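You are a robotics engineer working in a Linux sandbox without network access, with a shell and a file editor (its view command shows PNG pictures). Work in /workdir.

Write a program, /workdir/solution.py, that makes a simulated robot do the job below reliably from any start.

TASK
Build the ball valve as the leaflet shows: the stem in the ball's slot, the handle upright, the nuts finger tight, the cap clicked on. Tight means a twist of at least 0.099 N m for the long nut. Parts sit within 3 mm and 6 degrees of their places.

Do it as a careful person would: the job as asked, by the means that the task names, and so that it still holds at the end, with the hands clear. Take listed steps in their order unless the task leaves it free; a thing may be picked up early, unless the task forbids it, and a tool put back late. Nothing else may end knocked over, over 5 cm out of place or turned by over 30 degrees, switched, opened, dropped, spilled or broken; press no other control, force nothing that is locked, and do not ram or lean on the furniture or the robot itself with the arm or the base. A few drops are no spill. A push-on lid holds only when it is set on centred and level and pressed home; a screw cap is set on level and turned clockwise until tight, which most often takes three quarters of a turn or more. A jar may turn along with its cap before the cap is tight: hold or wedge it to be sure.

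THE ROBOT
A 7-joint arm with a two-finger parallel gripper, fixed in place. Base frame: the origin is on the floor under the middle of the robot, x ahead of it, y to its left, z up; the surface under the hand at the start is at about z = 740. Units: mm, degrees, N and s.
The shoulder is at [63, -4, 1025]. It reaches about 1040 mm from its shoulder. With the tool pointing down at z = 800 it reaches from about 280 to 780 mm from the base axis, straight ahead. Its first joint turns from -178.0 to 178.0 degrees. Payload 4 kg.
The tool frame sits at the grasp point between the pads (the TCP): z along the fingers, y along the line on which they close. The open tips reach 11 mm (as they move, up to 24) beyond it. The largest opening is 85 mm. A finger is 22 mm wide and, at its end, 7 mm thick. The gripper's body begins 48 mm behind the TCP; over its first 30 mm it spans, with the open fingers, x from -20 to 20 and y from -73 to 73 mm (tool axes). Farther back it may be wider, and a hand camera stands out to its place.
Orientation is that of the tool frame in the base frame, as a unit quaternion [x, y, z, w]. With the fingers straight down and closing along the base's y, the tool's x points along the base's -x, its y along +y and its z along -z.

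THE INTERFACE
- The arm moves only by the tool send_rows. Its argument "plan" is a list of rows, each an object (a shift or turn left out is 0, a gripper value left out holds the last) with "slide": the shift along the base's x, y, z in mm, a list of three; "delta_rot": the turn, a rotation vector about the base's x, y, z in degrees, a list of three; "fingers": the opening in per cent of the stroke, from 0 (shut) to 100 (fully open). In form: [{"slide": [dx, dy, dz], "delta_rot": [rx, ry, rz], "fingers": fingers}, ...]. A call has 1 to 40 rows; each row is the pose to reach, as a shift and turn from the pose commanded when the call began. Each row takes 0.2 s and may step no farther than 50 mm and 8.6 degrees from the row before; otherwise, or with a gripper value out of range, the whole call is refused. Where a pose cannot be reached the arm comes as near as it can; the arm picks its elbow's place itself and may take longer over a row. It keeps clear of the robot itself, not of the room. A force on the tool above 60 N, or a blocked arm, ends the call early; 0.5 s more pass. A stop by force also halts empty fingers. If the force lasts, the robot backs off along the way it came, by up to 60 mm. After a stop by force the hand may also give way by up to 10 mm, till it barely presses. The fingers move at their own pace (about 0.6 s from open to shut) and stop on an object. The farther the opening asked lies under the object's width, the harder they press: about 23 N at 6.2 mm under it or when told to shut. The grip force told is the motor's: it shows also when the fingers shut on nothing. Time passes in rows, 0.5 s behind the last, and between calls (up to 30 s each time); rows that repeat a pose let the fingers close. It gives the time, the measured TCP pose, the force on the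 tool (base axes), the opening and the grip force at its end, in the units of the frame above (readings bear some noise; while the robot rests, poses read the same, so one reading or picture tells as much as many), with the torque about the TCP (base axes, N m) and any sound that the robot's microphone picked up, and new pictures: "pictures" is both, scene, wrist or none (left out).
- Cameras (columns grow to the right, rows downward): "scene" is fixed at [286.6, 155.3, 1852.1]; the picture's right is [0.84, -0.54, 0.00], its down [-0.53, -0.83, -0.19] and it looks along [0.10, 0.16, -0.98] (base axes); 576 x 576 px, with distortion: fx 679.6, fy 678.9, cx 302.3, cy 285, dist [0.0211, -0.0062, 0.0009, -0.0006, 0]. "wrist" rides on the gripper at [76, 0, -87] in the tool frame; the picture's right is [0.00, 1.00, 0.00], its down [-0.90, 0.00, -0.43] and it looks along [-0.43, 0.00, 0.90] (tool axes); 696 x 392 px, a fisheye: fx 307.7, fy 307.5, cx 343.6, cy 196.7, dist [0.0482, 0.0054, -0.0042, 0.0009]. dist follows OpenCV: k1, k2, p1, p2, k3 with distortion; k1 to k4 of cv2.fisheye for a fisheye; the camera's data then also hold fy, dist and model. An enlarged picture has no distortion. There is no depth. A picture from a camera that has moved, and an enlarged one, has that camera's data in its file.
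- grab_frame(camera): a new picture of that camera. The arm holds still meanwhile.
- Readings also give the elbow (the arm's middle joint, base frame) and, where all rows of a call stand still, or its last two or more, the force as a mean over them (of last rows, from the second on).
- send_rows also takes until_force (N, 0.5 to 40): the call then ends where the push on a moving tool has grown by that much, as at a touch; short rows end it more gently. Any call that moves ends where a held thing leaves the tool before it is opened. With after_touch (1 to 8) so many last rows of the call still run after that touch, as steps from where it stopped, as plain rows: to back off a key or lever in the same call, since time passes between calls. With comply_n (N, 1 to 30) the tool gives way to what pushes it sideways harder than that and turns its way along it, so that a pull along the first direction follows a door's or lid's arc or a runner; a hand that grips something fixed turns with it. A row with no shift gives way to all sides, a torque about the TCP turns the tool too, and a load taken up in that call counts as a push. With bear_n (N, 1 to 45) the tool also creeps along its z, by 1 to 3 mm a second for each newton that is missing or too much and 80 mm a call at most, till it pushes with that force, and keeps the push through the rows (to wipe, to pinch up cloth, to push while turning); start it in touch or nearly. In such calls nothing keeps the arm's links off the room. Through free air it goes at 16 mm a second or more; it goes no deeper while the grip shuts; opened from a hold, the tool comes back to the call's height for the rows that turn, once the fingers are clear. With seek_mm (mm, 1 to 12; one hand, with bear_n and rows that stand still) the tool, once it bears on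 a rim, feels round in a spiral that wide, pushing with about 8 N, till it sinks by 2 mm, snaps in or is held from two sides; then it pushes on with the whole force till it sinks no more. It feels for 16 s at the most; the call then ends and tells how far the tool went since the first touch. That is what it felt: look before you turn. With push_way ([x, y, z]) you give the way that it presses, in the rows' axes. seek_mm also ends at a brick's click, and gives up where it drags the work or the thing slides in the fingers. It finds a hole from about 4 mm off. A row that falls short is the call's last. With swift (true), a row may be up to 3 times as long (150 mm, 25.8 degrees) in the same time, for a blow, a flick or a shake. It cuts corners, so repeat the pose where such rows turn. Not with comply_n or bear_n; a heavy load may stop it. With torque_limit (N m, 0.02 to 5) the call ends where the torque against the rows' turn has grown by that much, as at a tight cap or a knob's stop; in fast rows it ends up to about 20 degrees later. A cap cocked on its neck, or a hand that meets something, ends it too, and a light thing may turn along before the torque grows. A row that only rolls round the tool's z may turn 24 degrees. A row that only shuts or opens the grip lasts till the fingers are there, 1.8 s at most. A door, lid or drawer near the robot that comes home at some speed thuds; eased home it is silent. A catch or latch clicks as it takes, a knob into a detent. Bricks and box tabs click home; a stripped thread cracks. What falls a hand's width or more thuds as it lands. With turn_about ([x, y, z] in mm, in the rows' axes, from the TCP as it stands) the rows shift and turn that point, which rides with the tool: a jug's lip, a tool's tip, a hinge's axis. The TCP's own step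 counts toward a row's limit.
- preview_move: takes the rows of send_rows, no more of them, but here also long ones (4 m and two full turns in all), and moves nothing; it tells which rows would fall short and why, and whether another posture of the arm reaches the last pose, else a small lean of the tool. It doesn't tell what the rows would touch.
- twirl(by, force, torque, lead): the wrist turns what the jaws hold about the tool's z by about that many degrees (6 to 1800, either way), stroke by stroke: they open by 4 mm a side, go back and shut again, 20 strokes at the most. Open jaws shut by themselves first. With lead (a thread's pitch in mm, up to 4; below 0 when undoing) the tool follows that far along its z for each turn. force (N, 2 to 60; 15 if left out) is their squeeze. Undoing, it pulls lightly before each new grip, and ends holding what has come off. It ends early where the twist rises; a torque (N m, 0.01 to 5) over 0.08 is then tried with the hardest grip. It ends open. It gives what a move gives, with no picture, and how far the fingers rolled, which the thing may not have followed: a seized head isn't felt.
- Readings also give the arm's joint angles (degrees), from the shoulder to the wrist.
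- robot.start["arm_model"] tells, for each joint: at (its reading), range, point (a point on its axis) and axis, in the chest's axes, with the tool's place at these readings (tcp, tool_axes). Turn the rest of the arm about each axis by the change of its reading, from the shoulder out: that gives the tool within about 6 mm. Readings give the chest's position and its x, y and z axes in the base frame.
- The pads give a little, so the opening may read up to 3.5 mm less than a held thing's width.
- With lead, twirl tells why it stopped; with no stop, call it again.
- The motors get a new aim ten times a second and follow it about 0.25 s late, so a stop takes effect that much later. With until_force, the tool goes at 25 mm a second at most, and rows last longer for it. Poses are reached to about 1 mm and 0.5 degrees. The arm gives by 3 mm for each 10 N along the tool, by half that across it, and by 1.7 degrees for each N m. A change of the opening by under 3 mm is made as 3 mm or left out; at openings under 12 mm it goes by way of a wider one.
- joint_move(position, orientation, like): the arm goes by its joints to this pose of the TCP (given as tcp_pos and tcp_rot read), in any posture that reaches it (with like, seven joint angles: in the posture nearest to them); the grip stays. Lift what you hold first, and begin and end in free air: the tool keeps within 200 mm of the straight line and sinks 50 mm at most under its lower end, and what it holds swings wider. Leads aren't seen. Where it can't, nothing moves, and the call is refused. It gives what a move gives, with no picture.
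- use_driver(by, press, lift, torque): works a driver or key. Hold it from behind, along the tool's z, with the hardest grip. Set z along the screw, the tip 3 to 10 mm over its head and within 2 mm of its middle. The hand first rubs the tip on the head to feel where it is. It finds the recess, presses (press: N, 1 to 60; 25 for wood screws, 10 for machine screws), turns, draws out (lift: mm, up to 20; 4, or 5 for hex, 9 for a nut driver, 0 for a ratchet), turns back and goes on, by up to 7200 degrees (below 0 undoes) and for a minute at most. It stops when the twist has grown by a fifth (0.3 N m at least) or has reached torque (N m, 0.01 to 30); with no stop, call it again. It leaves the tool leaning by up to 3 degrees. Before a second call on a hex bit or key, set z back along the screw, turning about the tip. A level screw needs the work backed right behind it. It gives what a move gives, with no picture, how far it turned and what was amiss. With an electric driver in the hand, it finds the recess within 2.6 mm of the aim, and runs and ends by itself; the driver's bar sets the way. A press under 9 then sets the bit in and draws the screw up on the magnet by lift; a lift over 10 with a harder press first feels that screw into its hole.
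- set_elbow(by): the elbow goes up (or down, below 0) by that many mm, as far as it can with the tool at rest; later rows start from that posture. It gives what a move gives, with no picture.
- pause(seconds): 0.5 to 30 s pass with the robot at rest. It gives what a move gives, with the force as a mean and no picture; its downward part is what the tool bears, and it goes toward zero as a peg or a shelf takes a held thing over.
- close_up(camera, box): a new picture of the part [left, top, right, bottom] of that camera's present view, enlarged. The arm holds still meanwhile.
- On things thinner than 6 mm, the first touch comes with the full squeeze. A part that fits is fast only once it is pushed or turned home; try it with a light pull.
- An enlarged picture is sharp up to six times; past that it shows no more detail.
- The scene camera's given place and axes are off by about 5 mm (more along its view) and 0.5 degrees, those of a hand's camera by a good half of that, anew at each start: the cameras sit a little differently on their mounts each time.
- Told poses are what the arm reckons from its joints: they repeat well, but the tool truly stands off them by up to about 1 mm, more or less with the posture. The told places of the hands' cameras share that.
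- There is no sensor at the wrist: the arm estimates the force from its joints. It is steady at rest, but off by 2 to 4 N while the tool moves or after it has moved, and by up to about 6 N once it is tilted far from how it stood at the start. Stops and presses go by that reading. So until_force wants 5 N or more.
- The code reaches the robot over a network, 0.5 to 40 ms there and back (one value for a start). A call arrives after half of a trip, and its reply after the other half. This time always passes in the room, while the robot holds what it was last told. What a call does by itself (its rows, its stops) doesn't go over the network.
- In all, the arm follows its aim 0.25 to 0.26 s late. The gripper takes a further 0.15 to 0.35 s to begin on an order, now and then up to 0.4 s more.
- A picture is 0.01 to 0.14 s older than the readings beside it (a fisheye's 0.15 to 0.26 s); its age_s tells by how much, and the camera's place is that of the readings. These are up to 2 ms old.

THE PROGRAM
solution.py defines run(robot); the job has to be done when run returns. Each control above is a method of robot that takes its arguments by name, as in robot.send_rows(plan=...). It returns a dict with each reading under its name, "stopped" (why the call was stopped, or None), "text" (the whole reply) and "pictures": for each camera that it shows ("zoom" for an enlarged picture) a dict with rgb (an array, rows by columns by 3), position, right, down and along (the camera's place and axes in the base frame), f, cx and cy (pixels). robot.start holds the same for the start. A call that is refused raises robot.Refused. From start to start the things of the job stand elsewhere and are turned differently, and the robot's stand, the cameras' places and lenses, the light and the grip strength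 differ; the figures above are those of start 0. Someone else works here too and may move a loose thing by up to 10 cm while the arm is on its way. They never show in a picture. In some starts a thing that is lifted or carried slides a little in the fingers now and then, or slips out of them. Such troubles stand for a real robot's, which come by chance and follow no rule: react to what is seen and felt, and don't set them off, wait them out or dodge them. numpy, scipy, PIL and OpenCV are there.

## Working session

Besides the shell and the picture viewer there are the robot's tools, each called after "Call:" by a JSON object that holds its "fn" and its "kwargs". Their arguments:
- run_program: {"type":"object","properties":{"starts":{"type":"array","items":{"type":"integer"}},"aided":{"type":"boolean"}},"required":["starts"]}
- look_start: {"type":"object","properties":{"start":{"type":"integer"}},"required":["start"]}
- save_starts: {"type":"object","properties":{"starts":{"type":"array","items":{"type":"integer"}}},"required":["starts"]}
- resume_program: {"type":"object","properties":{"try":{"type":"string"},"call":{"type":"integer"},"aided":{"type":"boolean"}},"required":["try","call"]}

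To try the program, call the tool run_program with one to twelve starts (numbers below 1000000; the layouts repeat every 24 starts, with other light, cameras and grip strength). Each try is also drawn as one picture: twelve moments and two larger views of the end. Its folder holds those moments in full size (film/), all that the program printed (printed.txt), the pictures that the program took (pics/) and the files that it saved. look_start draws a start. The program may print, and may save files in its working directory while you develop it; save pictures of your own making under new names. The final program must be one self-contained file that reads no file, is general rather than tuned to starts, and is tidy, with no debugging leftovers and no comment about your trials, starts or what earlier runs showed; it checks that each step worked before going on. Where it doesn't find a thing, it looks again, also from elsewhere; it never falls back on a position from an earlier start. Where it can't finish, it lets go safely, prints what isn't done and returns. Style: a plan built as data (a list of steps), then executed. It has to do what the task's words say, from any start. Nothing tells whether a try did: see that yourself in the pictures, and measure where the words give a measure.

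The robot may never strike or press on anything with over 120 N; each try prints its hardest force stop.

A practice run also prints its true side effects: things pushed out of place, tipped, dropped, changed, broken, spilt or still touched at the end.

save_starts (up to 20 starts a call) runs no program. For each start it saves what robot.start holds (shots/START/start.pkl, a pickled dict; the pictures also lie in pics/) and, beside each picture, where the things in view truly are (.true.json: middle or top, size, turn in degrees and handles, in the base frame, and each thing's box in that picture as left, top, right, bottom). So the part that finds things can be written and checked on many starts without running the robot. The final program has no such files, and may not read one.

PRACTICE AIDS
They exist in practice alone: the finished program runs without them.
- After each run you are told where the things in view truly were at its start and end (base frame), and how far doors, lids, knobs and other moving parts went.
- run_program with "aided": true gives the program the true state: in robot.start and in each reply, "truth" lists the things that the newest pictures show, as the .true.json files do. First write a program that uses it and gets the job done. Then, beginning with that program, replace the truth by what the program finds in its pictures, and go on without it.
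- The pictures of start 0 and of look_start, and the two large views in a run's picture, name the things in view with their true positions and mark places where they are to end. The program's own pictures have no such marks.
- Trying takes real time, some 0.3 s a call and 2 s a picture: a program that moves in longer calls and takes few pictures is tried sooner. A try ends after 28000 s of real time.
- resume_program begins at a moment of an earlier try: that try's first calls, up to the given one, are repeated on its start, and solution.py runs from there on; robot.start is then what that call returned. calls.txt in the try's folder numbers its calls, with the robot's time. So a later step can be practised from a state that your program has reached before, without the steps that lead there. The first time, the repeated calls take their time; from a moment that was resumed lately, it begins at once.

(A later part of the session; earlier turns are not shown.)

```bash
cd /workdir; wc dev/src/*.py; cat dev/mk.sh; cat dev/dbg.py; ls
```

```text
  203  1022  8097 dev/src/a_geom.py
  110  1095  7700 dev/src/b_models.py
  278  2099 14755 dev/src/c_view.py
  181  1111  8585 dev/src/d_arm.py
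  103   792  5725 dev/src/e_world.py
  175  1187  9831 dev/src/f_job.py
  182  1250 10250 dev/src/g_build.py
  177  1069  8918 dev/src/h_job.py
 1409  9625 73861 total
#!/bin/bash
# mk.sh "dict(...)"  -> solution.py with the dev harness
cd /workdir/dev; cat src/*.py dbg.py > ../solution.py; echo "CFG=${1:-dict()}" >> ../solution.py; python3 -m py_compile ../solution.py


# ======================= dev only
import pickle,os,time,sys,json
np.set_printoptions(precision=2,suppress=True,linewidth=200,legacy='1.25')
class Spy:
    def __init__(s,robot,n=0): s._r=robot;s.n=n;s.start=robot.start;s.Refused=robot.Refused;s.t=robot.start['t'];s.truth=None
    def __getattr__(s,k):
        f=getattr(s._r,k)
        def g(**a):
            s.n+=1;r=f(**a);s.t=r.get('t',s.t)
            if 'truth' in r and r['truth']: s.truth=r['truth']
            if k not in('close_up','grab_frame','preview_move'):
                x=tail(r)
                if x and not (a.get('until_force') and 'changed by as much' in x and 'heard' not in x): log('   !',k,x[:260],'J',np.round(r['joint angles']).astype(int).tolist() if 'reach' in x else '')
            return r
        return g
def tail(st):
    known=('t:','tcp_','wrist_f','torque:','opening','grip_f','joint','elbow','chest','mean force')
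    return ' / '.join(l for l in st['text'].split('\n') if l and not l.startswith(known))
JOB=None;LOG=open('log.txt','w');NP=[0]
def log(*a):
    print(f'[{JOB.robot.n} {JOB.robot.t:.0f}s]' if JOB else '',*a,file=LOG,flush=True)
def rel(T):
    if JOB.bench is None: return T[:3,3]
    T=inv(JOB.bench.fixture)@T;return np.r_[T[:3,3],rotvec(T)].round(1)
def dif(T,U): 
    R=JOB.bench.fixture[:3,:3].T if JOB.bench else np.eye(3)
    return np.r_[R@(T-U)[:3,3],R@rotvec(T@inv(U))].round(1)
NAMES={id(k.model):n for n,k in KINDS.items()};NAMES[id(FIXTURE)]='fixture'
TN={'body seal':'seal','ball seat':'seat','slotted ball':'ball','centre body':'body','upper valve end':'end','valve stem':'stem','gland ring':'ring','wing handle':'handle','stud washer':'washer','long nut':'nut','stem cap':'cap'}
_fit=fit;FITS=[]
def fit(model,T,views,spread,reaches=(1.6,.9,.5),screens=(),axes=np.eye(4)):
    r=_fit(model,T,views,spread,reaches,screens,axes);FITS.append((model,T,views,r,list(screens)));return r
def snap(name,view,items,screens=()):
    im=np.clip(view.rgb,0,255).astype(np.uint8).copy()
    for m,T in items:
        for u,w in view.trace(m,T,[*[s for s in screens if s[0] is not m or not alike(s[1],T,5,400)],*[i for i in items if i[0] is not m],*view.hand])[1][::2]: cv2.circle(im,(int(u),int(w)),1,(255,0,0),-1)
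    cv2.putText(im,f'{NP[0]} {name}',(5,30),0,1.1,(255,255,0),2);cv2.imwrite(f's{NP[0]:03d}.jpg',im[...,::-1]);NP[0]+=1;return f's{NP[0]-1:03d}'
_look=Arm.look;VIEWS=[]
def look(s,point,half):
    v=_look(s,point,half);VIEWS.append(v);del VIEWS[:-8];return v
Arm.look=look
def true(name,T):
    c=[t for t in JOB.robot.truth or [] if TN.get(t['name'])==name]
    if not c: return ''
    t=min(c,key=lambda t:norm(t['centre']-T[:3,3]));return f"true-est {(t['centre']-T[:3,3])@JOB.bench.fixture[:3,:3]} tilt {t['tilt']} yaw {wrap(t['yaw']-heading(JOB.bench.fixture[:3,0])):.0f}"
def keep(name,**d):
    def pv(v): return (dict(v.data,rgb=cv2.imencode('.jpg',v.data['rgb'],[1,95])[1]),v.hand[0][1] if v.hand else None,JOB.arm.opening)
    if 'views' in d: d['views']=[pv(v) for v in d['views']]
    pickle.dump(dict(d,state=state()),open(f'k{NP[0]:03d}_{name}.pkl','wb'))
def after(cls,name):
    def deco(f):
        o=getattr(cls,name)
        def g(s,*a,**k):
            FITS.clear();t=time.process_time();pre=[x.pose.copy() for x in a if isinstance(x,Thing)]
            try: r=o(s,*a,**k)
            except Setback as e:
                if name in('line_up','pick'):
                    log(name,'SETBACK',e,[round(x[3][1],2) for x in FITS],snap(name+' FAIL',VIEWS[-1],[(FITS[0][0],FITS[0][3][0])]) if FITS else '')
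                raise
            f(s,r,pre,time.process_time()-t,*a,**k);return r
        setattr(cls,name,g)
    return deco
@after(Scout,'survey')
def _(s,r,pre,t): log('survey',f'{t:.0f}cpu',' '.join(f"{x.kind.name}{rel(x.pose)[:2].round().astype(int).tolist()}" for x in s.bench.loose),'leaflet',rel(s.bench.leaflet))
@after(Bench,'spot')
def _(s,r,pre,t,kind,areas,*a,**k): log(' spot',kind.name,[round(m,2) for m,_ in r[:6]],f'{t:.0f}cpu',snap('spot '+kind.name,areas[0][0],[(kind.model,T) for m,T in r[:1]]) if len(areas)==1 else '')
@after(Bench,'measure')
def _(s,r,pre,t,thing,views):
    keep('measure',views=views,kind=thing.kind.name,pre=pre[0],pose=thing.pose,truth=JOB.robot.truth)
    log(' measure',thing.kind.name,round(r,2),rel(thing.pose),'fits',[round(x[3][1],2) for x in FITS],true(thing.kind.name,thing.pose),f'{t:.0f}cpu',snap('measure',views[1],[thing.shape],s.screens(thing)))
_cal=calibrate
def calibrate(v,F):
    r=_cal(v,F);log('calibrate',r[0][:3,3],rotvec(r[0]),r[1][:3,3],rotvec(r[1]),round(r[2],2));return r
_slot=slot_in
def slot_in(view,T):
    r=_slot(view,T);log(' slot',round(r[1],2),rel(r[0]),'seen from',round(wrap(heading(T[:3,3]-view.eye)-heading(r[0][:3,1]))),true('ball',r[0]),snap('slot',view,[(BALL,r[0])]));return r
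def gs(p):
    if not p: return None
    g,Q=p;f=lambda T:f'yaw {wrap(hand_yaw(T)-heading(JOB.bench.fixture[:3,1])):.0f} tilt {np.degrees(np.arctan2(-T[2,0],-T[2,2])):.0f} roll {JOB.arm.roll(T):.0f}'
    return f'w{g.width} o{g.opening} pick {f(g.pose)} -> {rel(Q)[:3]} {f(Q@inv(g.carry))}'
@after(Handler,'plan_fit')
def _(s,r,pre,t,*a): log(' plan_fit',gs(r),f'{t:.0f}cpu')
@after(Handler,'plan_aside')
def _(s,r,pre,t,*a): log(' plan_aside',gs(r),f'{t:.0f}cpu')
@after(Handler,'pick')
def _(s,r,pre,t,thing,grip): log(' pick',round(FITS[0][3][1],2),'moved',dif(thing.pose,pre[0]),'op',s.arm.opening,'carry',(s.held.pose-grip.carry)[:3,3],snap('pick',VIEWS[-1],[thing.shape]))
@after(Handler,'line_up')
def _(s,r,pre,t,place,goal):
    keep('line_up',views=VIEWS[-1:],start=FITS[0][1],goal=goal,truth=JOB.robot.truth,tool=s.arm.pose)
    A=inv(s.arm.pose);d=lambda x:np.r_[(A@x[3][0]-A@x[1])[:3,3],A[:3,:3]@rotvec(x[3][0]@inv(x[1]))].round(1)
    log(' line_up firm',round(FITS[0][3][1],2),d(FITS[0]),'slid',round(FITS[1][3][1],2),d(FITS[1]),'onto',round(FITS[-1][3][1],2),dif(r,goal)[[0,1,2,5]],'op',s.arm.opening,
        snap('line_up',VIEWS[-1],[(s.held.kind.model,s.arm.pose@s.held.pose),(FITS[-1][0],FITS[-1][3][0])],s.bench.screens()))
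@after(Job,'inspect')
def _(s,r,pre,t,place):
    goal=s.bench.fixture@place.goal;T=r[0].pose if r[0] else goal;keep('inspect',views=VIEWS[-1:],goal=goal,kind=place.kind,truth=JOB.robot.truth)
    log(' inspect',r[1],[round(x[3][1],2) for x in FITS],'coat',np.round(VIEWS[-1].coat(KINDS[place.kind],T,s.bench.screens()),2),dif(T,goal),true(place.kind,goal),snap('inspect',VIEWS[-1],[(KINDS[place.kind].model,T)],s.bench.screens()))
_follow=Arm.follow
def follow(s,poses,opening=None,**o):
    r=_follow(s,poses,opening,**o)
    if o and JOB.bench: log('  guarded','STOP' if r else 'end','off',dif(s.pose,poses[-1])[:3],'F',s.force@JOB.bench.fixture[:3,:3],*(('part',rel(s.pose@JOB.held.pose)[:3]) if JOB.held else ()))
    return r
Arm.follow=follow
_move=Arm.move;_push=Arm.push
def push(s,way,force):
    tr=[];p=s.pose
    def mv(*a,**k): r=_move(s,*a,**k);tr.append((round(float((s.pose-p)[:3,3]@way),1),round(float(-s.force@way))));return r
    s.move=mv;r=_push(s,way,force);del s.move;log('  push from',rel(p)[:3],tr);return r
Arm.push=push
_tw=Arm.twirl
def twirl(s,*a): r=_tw(s,*a);log('  twirl',rel(s.pose)[:3],'op',s.opening);return r
Arm.twirl=twirl
def state():
    j=JOB;b=j.bench;th=lambda l:[(t.kind.name,t.pose) for t in l]
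    return dict(mount=j.arm.mount,n=j.robot.n,missing=j.missing,surveys=j.surveys,bench=b and (b.fixture,b.leaflet,th(b.loose),th(b.built)),held=j.held and (j.held.kind.name,j.held.pose))
def restore(j,S):
    j.arm.mount=S['mount'];j.missing=S['missing'];j.surveys=S['surveys']
    if S['bench']:
        F,L,lo,bu=S['bench'];b=j.bench=Bench(F);b.leaflet=L;b.loose=[Thing(KINDS[k],T) for k,T in lo];b.built=[Thing(KINDS[k],T) for k,T in bu]
def run(robot):
    global JOB
    cfg=CFG;n=int(os.getcwd().split('start')[-1]);first=0
    if robot.start['t']>0.1:
        d=glob.glob(f"/workdir/runs/{cfg['from']:03d}_start{n}")[0];first=cfg['step'];S=pickle.load(open(f'{d}/step{first:02d}.pkl','rb'))
        now=robot.start;spy=Spy(robot,S['n']);spy.start=pickle.load(open(d+'/start.pkl','rb'));JOB=job=Job(spy);job.arm.state=S['last'];job.arm.aim=S['aim'];restore(job,S)
    else:
        spy=Spy(robot);JOB=job=Job(spy);job.missing=Counter(d[0].kind for _,a,*d in PLAN if a is Job.build)
    pickle.dump(dict(spy.start),open('start.pkl','wb'))
    def wrapped(k,title,action):
        seen=[]
        def g(job,*d):
            if not seen: pickle.dump(dict(state(),last={a:b for a,b in job.arm.state.items() if a!='pictures'},aim=job.arm.aim),open(f'step{k:02d}.pkl','wb'))
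            seen.append(1);log(f'== {k} {title}' if len(seen)==1 else f'== retry {k} {title}')
            try: return action(job,*d)
            except Setback as e: log('SETBACK',e);raise
        return g
    t=time.time()
    execute(job,[(p[0],wrapped(k,*p[:2]),*p[2:]) for k,p in enumerate(PLAN)][first:cfg.get('stop',99)])
    log('END real',round(time.time()-t),'cpu',round(time.process_time()))
import glob
__pycache__
dev
m.sh
mont.py
pics
runs
shots
solution.py
start0
```

```bash
cd /workdir; cat dev/src/a_geom.py dev/src/b_models.py
```

```text
from collections import Counter, namedtuple
from functools import cached_property, lru_cache
from itertools import product

import cv2
import numpy as np
from scipy.optimize import least_squares
from scipy.spatial import cKDTree
from scipy.spatial.transform import Rotation

# ---------------------------------------------------------------- poses (4 x 4, mm, degrees)


def shift(x=0.0, y=0.0, z=0.0):
    T = np.eye(4)
    T[:3, 3] = x, y, z
    return T


def turn(x=0.0, y=0.0, z=0.0):
    """The pose that turns by this rotation vector."""
    T = np.eye(4)
    T[:3, :3] = cv2.Rodrigues(np.radians([float(x), y, z]))[0]
    return T


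def inv(T):
    return np.linalg.inv(T)


def apply(T, points):
    return np.asarray(points, float) @ T[:3, :3].T + T[:3, 3]


def rotvec(T):
    return Rotation.from_matrix(T[:3, :3]).as_rotvec(degrees=True)


def placed(T, position):
    """The same orientation at another position."""
    T = T.copy()
    T[:3, 3] = position
    return T


def norm(v):
    return np.linalg.norm(v, axis=-1)


def unit(v):
    return v / (norm(v)[..., None] + 1e-12)


def wrap(angle, period=360.0):
    return (angle + period / 2) % period - period / 2


def heading(v):
    return np.degrees(np.arctan2(v[1], v[0]))


def angle_between(a, b):
    return np.degrees(np.arccos(np.clip(unit(np.asarray(a, float)) @ unit(np.asarray(b, float)), -1, 1)))


def alike(A, B, mm, degrees):
    return norm((A - B)[:3, 3]) < mm and norm(rotvec(A @ inv(B))) < degrees


# ---------------------------------------------------------------- shapes


def outline(sides, half_x, half_y=None, corner=None):
    """A convex outline as its sides' directions and distances; a rounded rectangle with `corner`."""
    a = np.arange(sides) * 2 * np.pi / sides
    normals = np.stack([np.cos(a), np.sin(a)], 1)
    if half_y is None:
        return normals, np.full(sides, float(half_x))
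    corner = corner or 0.0
    return normals, np.abs(normals) @ [half_x - corner, half_y - corner] + corner


ROUND = outline(36, 0)
SIGHT = np.r_[0.8, 1.5, 2.5, 4:70:3, 70:130:6, 130:500:20]     # where a line of sight is probed


class Solid:
    """An outline swept along z and grown by the profile's (z, offset) pairs; a hole takes stuff away."""

    def __init__(self, shape, profile, at=None, hole=False):
        self.normals, self.reach = shape
        self.profile = np.array(profile, float)
        self.at = np.eye(4) if at is None else at
        self.back = inv(self.at)
        self.hole = hole

    def contains(self, points, grow):
        p = apply(self.back, points)
        z, offset = self.profile.T
        beyond, grow = (1, -grow) if self.hole else (grow, grow)
        inside = (p[:, 2] > z[0] - beyond) & (p[:, 2] < z[-1] + beyond)
        p = p[inside]
        out = np.hypot(p[:, 0], p[:, 1]) if self.normals is ROUND[0] else (self.normals @ p[:, :2].T - self.reach[:, None]).max(0)
        inside[inside] = out < np.interp(p[:, 2], z, offset) + grow
        return inside

    def edges(self, spacing):
        """Points on the facets' edges, each with its direction and the normals of its two faces."""
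        n, after = self.normals, np.roll(self.normals, -1, 0)
        z, offset = self.profile.T
        corner = np.linalg.inv(np.stack([n, after], 1))
        reach = np.stack([self.reach, np.roll(self.reach, -1)], 1)
        xy = np.einsum('kab,ikb->ika', corner, reach + offset[:, None, None])
        v = np.dstack([xy, np.broadcast_to(z[:, None], xy.shape[:2])])
        side = np.dstack([np.diff(z)[:, None, None] * n, np.repeat(-np.diff(offset)[:, None], len(n), 1)])
        side = unit(side) * (-1 if self.hole else 1)
        cap = np.tile([0.0, 0.0, 1.0], (1, len(n), 1))
        faces = np.concatenate([-cap, side, cap])
        rings = np.roll(v, 1, 1), v, faces[:-1], faces[1:]
        ribs = v[:-1], v[1:], side, np.roll(side, -1, 1)
        a, b, n1, n2 = (np.concatenate([r.reshape(-1, 3), m.reshape(-1, 3)]) for r, m in zip(rings, ribs))
        count = np.maximum(np.round(norm(b - a) / spacing), norm(b - a) > 0.2 * spacing).astype(int)
        k = np.repeat(np.arange(len(a)), count)
        share = (np.arange(len(k)) - np.repeat(np.cumsum(count) - count, count) + 0.5) / count[k]
        R = self.at[:3, :3].T
        return apply(self.at, a[k] + (b - a)[k] * share[:, None]), unit(b - a)[k] @ R, n1[k] @ R, n2[k] @ R


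def slab(shape, z0, z1, grow=0.0, bevel=0.0, at=None, hole=False):
    """A straight solid whose two rims are bevelled."""
    rim = grow + (bevel if hole else -bevel)
    profile = [(z0, rim), (z0 + bevel, grow), (z1 - bevel, grow), (z1, rim)] if bevel else [(z0, grow), (z1, grow)]
    return Solid(shape, profile, at, hole)


def box(x0, x1, y0, y1, z0, z1, bevel=0.0, hole=False):
    return slab(outline(4, (x1 - x0) / 2, (y1 - y0) / 2), z0, z1, 0, bevel, shift((x0 + x1) / 2, (y0 + y1) / 2), hole)


class Model:
    """A thing's shape, with the edges that a camera may see of it."""

    def __init__(self, solids, spacing=1.0):
        self.solids = solids
        parts = [s.edges(spacing) for s in solids]
        stuff = np.concatenate([p[0] for p, s in zip(parts, solids) if not s.hole])
        self.low, self.high = stuff.min(0) - 0.5, stuff.max(0) + 0.5
        keep = np.concatenate([~self.contains(p[0], -0.25) & self.contains(p[0], 0.25) for p in parts])
        self.points, self.tangents, self.n1, self.n2 = (np.concatenate(c)[keep] for c in zip(*parts))
        self.crease = (self.n1 * self.n2).sum(1) < 0.88
        self.middle = (self.low + self.high) / 2
        self.radius = norm(self.points - self.middle).max()

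    @cached_property
    def core(self):
        """Points spread through the thing's stuff."""
        points = np.random.default_rng(0).uniform(self.low, self.high, (20000, 3))
        return points[self.contains(points, -0.3)][:1500]

    def contains(self, points, grow=0.0):
        near = ((points > self.low - grow) & (points < self.high + grow)).all(-1)
        points = points[near]
        inside = np.zeros(len(points), bool)
        for s in self.solids if len(points) else ():
            inside = inside & ~s.contains(points, grow) if s.hole else inside | s.contains(points, grow)
        near[near] = inside
        return near

    def blocks(self, points, eye, grow):
        """Which of these points the thing hides from the eye; both are in the thing's frame."""
        sight = unit(eye - points)
        along = ((self.middle - points) * sight).sum(1)
        near = np.flatnonzero(norm(points - self.middle + sight * np.maximum(along, 0)[:, None]) < self.radius + 1)
        steps = SIGHT[SIGHT < min(along.max(initial=0) + self.radius, norm(eye - points).min(initial=1e3) - 15)]
        hidden = np.zeros(len(points), bool)
        if len(near):
            hidden[near] = self.contains(points[near, None] + sight[near, None] * steps[:, None], grow).any(1)
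        return hidden

    def visible(self, T, eye, screens=()):
        """Indices and weights of the edge points that the eye sees."""
        own = apply(inv(T), eye)
        a, b = (((own - self.points) * n).sum(1) > 0 for n in (self.n1, self.n2))
        k = np.flatnonzero((a != b) | (a & b & self.crease))
        k = k[~self.blocks(self.points[k], own, -0.2)]
        k = k[~screened(apply(T, self.points[k]), eye, screens)]
        return k, np.where(a[k] != b[k], 1.0, 0.5)


def touching(model, T, other, pose, margin):
    """Whether two shapes come within the margin of each other."""
    if norm(apply(T, model.middle) - apply(pose, other.middle)) > model.radius + other.radius + margin:
        return False
    relative = inv(pose) @ T
    return other.contains(apply(relative, model.points), margin).any() or model.contains(apply(inv(relative), other.points), margin).any()


def screened(points, eye, screens):
    """Which points lie behind one of the screens, each a model and its pose."""
    hidden = np.zeros(len(points), bool)
    for model, pose in screens:
        hidden[~hidden] = model.blocks(apply(inv(pose), points[~hidden]), apply(inv(pose), eye), 0.3)
    return hidden


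# ---------------------------------------------------------------- the things (z along each part's axis)

STUDS = [(-29.0, 29.0), (29.0, 29.0), (-29.0, -29.0), (29.0, -29.0)]
FRONTWARD = turn(x=90)     # lays a part's z toward the front of the fixture, and its y upright
FIXTURE = Model([
    slab(outline(16, 76, 58, 6.4), 0, 9.6, 0, 0.6),
    slab(outline(16, 40, 40, 12), 28.9, 37.8, 0, 0.8),
    *[Solid(ROUND, [(37, 3.74), (92, 3.74), (92.2, 3.95), (108.7, 3.95), (111, 2.95)], shift(x, y)) for x, y in STUDS],
    *[slab(ROUND, 9, 10.5, 7.24, at=shift(x, y)) for x in (-65.1, 65.1) for y in (-47.1, 47.1)],
    *[box(x - 18, x + 18, -16, 16, 9, 28.1) for x in (-34, 34)],
    Solid(ROUND, [(37, 24.6), (42.9, 24.6), (43.9, 23.6)]),
    Solid(ROUND, [(20, 12.33), (39.84, 12.33), (39.85, 21.25), (42.9, 21.25), (43.9, 22.25)], hole=True),
], 2.0)
SEAL = Model([slab(ROUND, -1.35, 1.35, 29.45), slab(ROUND, -1.35, 1.35, 24.93, hole=True)], 2.0)
SEAT = Model([slab(ROUND, -5.45, 5.45, 20.9, 0.5),
              Solid(ROUND, [(-5.45, 12.35), (1.5, 12.35), (1.51, 13.5), (5.45, 17.9)], hole=True)], 1.5)
SEAT.crease &= abs(norm(SEAT.points[:, :2]) - 15.7) > 3     # the white cup's own edges hardly show
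LATITUDES = np.linspace(-1, 1, 13) * np.arcsin(15.8 / 20.7)
BALL = Model([Solid(ROUND, 20.7 * np.stack([np.sin(LATITUDES), np.cos(LATITUDES)], 1)),
              slab(ROUND, -15.8, 15.8, 12.4, hole=True), box(-4, 4, -25, -16.6, -16, 16, hole=True)], 1.5)
BODY = Model([
    slab(ROUND, -21.8, 21.8, 29.8),
    *[slab(ROUND, 14, 23.8, 8.2, 0.5, shift(x, y)) for x, y in STUDS],
    *[slab(outline(4, 5.6, 8.2), 14, 23.8, 0, 0.5, turn(z=45 + 90 * k) @ shift(35.4)) for k in range(4)],
    slab(ROUND, 20, 46, 12.45, 0.7, FRONTWARD),
    slab(ROUND, -21.8, 21.8, 24.9, 1, hole=True),
    slab(ROUND, 20, 46, 6.4, 0.8, FRONTWARD, hole=True),
    *[slab(ROUND, 14, 23.8, 4.55, 0.5, shift(x, y), hole=True) for x, y in STUDS],
], 1.5)
END = Model([
    slab(ROUND, -14.7, -8, 24.6), slab(outline(16, 40, 40, 12), -8.5, 0.4, 0, 0.8), slab(ROUND, -1, 14.7, 18.9, 0.8),
    slab(ROUND, -14.7, 14.7, 13.85, 0.6, hole=True),
    *[slab(ROUND, -8.5, 0.4, 4.4, 0.5, shift(x, y), hole=True) for x, y in STUDS],
], 1.5)
STEM = Model([
    Solid(outline(4, 3.4, 4.65), [(-28.1, -1.2), (-26.6, 0), (-22.3, 0)]),
    Solid(ROUND, [(-22.3, 5.3), (-21.6, 6.02), (11.2, 6.02)]),
    Solid(outline(4, 4.28), [(11.2, 0), (18.35, 0), (19.65, -1)]),
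    Solid(ROUND, [(19.65, 2.9), (27.3, 2.9), (28.1, 2.1)]),
], 0.7)
RING = Model([slab(ROUND, -5.07, 5.07, 11, 0.5), slab(ROUND, -5.07, 5.07, 6.37, 0.8, hole=True)], 0.8)
HANDLE = Model([slab(outline(8, 9.2, 34.65, 1.5), -4.1, 4.1, 0, 0.8), slab(outline(4, 4.54), -4.1, 4.1, 0, 1, hole=True)])
CAP = Model([Solid(outline(6, 8), [(-7.45, -0.6), (-6.85, 0), (1.15, 0), (1.85, -0.7), (2.55, 0), (6.65, 0), (7.45, -0.8)], turn(z=30)),
             Solid(ROUND, [(-7.45, 4.05), (-6.65, 3.25), (1.5, 3.25)], hole=True)], 0.7)
WASHER = Model([slab(ROUND, -1, 1, 8.7, 0.3), slab(ROUND, -1, 1, 4.35, 0.5, hole=True)], 0.7)
NUT = Model([slab(outline(6, 6.5), -12, 12, 0, 0.7, turn(z=30)), slab(ROUND, -12, 12, 4.4, 0.9, hole=True)], 0.7)
TRAYS = [Model([slab(outline(16, a, b, 5), 0, 6, at=shift(x, y)), *[box(u - c, u + c, v - d, v + d, 5, top) for u, v, c, d, top in ribs]], 3.0)
         for x, y, a, b, ribs in [      # in the fixture's frame: middle, half sizes, and the same with the top for each rib
             (-215, 60, 77.5, 37.5, [(u, 60, 2.8, 34, 14) for u in (-269, -241, -189, -161)]),
             (235, 40, 105, 52, [(u, 64.5, 4, 18.5, 14) for u in (160, 210, 260, 310)]),
             (235, -100, 105, 42, [(148.5, -100, 1.5, 14, 9), (165.5, -100, 1.5, 14, 9), (198.3, -100, 1.5, 8, 9),
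                                   (219.7, -100, 1.5, 8, 9), (261, -100, 13, 8.7, 29)])]]
LEAFLET = Model([slab((unit(np.array([(265.0, 53.0), (-265.0, 140.0), (0.0, -1.0)])), np.array([189.3, 0.0, 0.0])),
                      -210, 210, at=turn(z=90) @ turn(x=90))], 10.0)      # from the middle of its foot


# A way to pinch a part: along the x of `frame`, where it is `width` wide, with the fingertips `sink` under that frame.
Hold = namedtuple('Hold', 'frame width sink cost', defaults=[0.0])


class Kind:
    """A sort of part. `lies` are the ways it may rest, the first `usual` of them as it is laid out; `fold` turns about its
    axis look alike, and so do its ends if it is `two_way`; `mixups` are poses that a first look may not tell from the
    true one; `least` is the merit that a close look must reach."""

    def __init__(self, name, model, paint, lies, holds=(), fold=1, two_way=False, usual=1, mixups=(), least=0.4, yaw_step=10.0):
        self.name, self.model, self.paint, self.holds = name, model, paint, holds
        self.fold, self.mixups, self.least, self.yaw_step = fold, mixups, least, yaw_step
        self.twins = [turn(z=360 * k / fold) @ turn(y=flip) for flip in (0, 180)[:1 + two_way] for k in range(fold)]
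        self.rests = [shift(z=-apply(R, model.points)[:, 2].min()) @ R for R in lies]
        self.usual = self.rests[:usual]

    def yaws(self, rest):
        """The headings that tell apart the ways to lie in this rest."""
        alike = [rotvec(rest @ S @ inv(rest)) for S in self.twins]
        return np.arange(0, min([360] + [abs(r[2]) for r in alike if norm(r[:2]) < 1 < abs(r[2])]) - 1, self.yaw_step)

    def nearest(self, T, goal):
        """Of the poses that look like T, the one that is turned least from the goal."""
        return max((T @ S for S in self.twins), key=lambda U: (U[:3, :3] * goal[:3, :3]).sum())

    def upward(self, T, rest):
        """Where the side of a part at T points that is on top in this rest."""
        return max(((T @ S)[:3, :3] @ rest[2, :3] for S in self.twins), key=lambda axis: axis[2])


UPRIGHT, UPTURNED = np.eye(4), turn(x=180)
ANY = 36
BASE = Kind('fixture', FIXTURE, 'blue', [UPRIGHT], fold=2)
KINDS = {kind.name: kind for kind in [      # in the order of the search: what is found hides what only looks like a later kind
    Kind('body', BODY, 'steel', [UPRIGHT, UPTURNED],
         [Hold(shift(), 59.6, 2), Hold(shift(z=14), 59.6, 6, 2), Hold(shift(0, -8.1, 8) @ turn(z=90), 75.8, 6, 3)], least=0.35),
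    Kind('end', END, 'steel', [UPRIGHT, UPTURNED], [Hold(shift(z=7.5) @ turn(z=a), 37.8, 5.2, a / 30) for a in (0, 15, 75)], 4),
    Kind('seat', SEAT, 'steel', [UPRIGHT, UPTURNED], [Hold(shift(), 41.8, 0)], ANY, usual=2, mixups=[UPTURNED]),
    Kind('seal', SEAL, 'teal', [UPRIGHT], [Hold(shift(25.9), 7, 1.35)], ANY, True),
    Kind('ball', BALL, 'steel', [UPRIGHT], [Hold(turn(z=a), 41.4, 6, abs(a) / 30) for a in range(-75, 91, 15)],
         two_way=True, least=0.17, yaw_step=360),
    Kind('stem', STEM, 'steel', [FRONTWARD], [Hold(shift(z=15) @ turn(z=a), 12, 2.5) for a in range(-80, 91, 10)]
         + [Hold(turn(y=90), 56.2, 4, 2)], 2, mixups=[turn(z=a) for a in range(30, 180, 30)]),
    Kind('handle', HANDLE, 'red', [FRONTWARD, UPRIGHT, turn(y=90)],
         [Hold(shift(z=7.5), 18.4, 6.7), Hold(shift(), 18.4, 3.7, 1), Hold(turn(z=90), 69.3, 6, 2)], 2, True),
    Kind('ring', RING, 'brass', [FRONTWARD, UPRIGHT], [Hold(shift(z=7), 22, 7.5), Hold(shift(), 22, 4.6, 1)], ANY, True),
    Kind('washer', WASHER, 'steel', [UPRIGHT], [Hold(shift(y=y), 17.4, 1.1, y / 4) for y in (0, 4, 7)], ANY, True),
    Kind('nut', NUT, 'steel', [FRONTWARD, UPRIGHT],
         [Hold(turn(z=90), 13, -2), Hold(shift(z=5), 15, 5.5, 1), Hold(turn(y=90), 24, 4, 3)], 6, True),
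    Kind('cap', CAP, 'black', [FRONTWARD, UPRIGHT, UPTURNED],
         [Hold(shift(z=5), 18.5, 6), Hold(turn(z=90), 16, 5, 1), Hold(turn(y=90), 14.9, 5, 3)], 6, mixups=[UPTURNED], least=0.3),
]}
```

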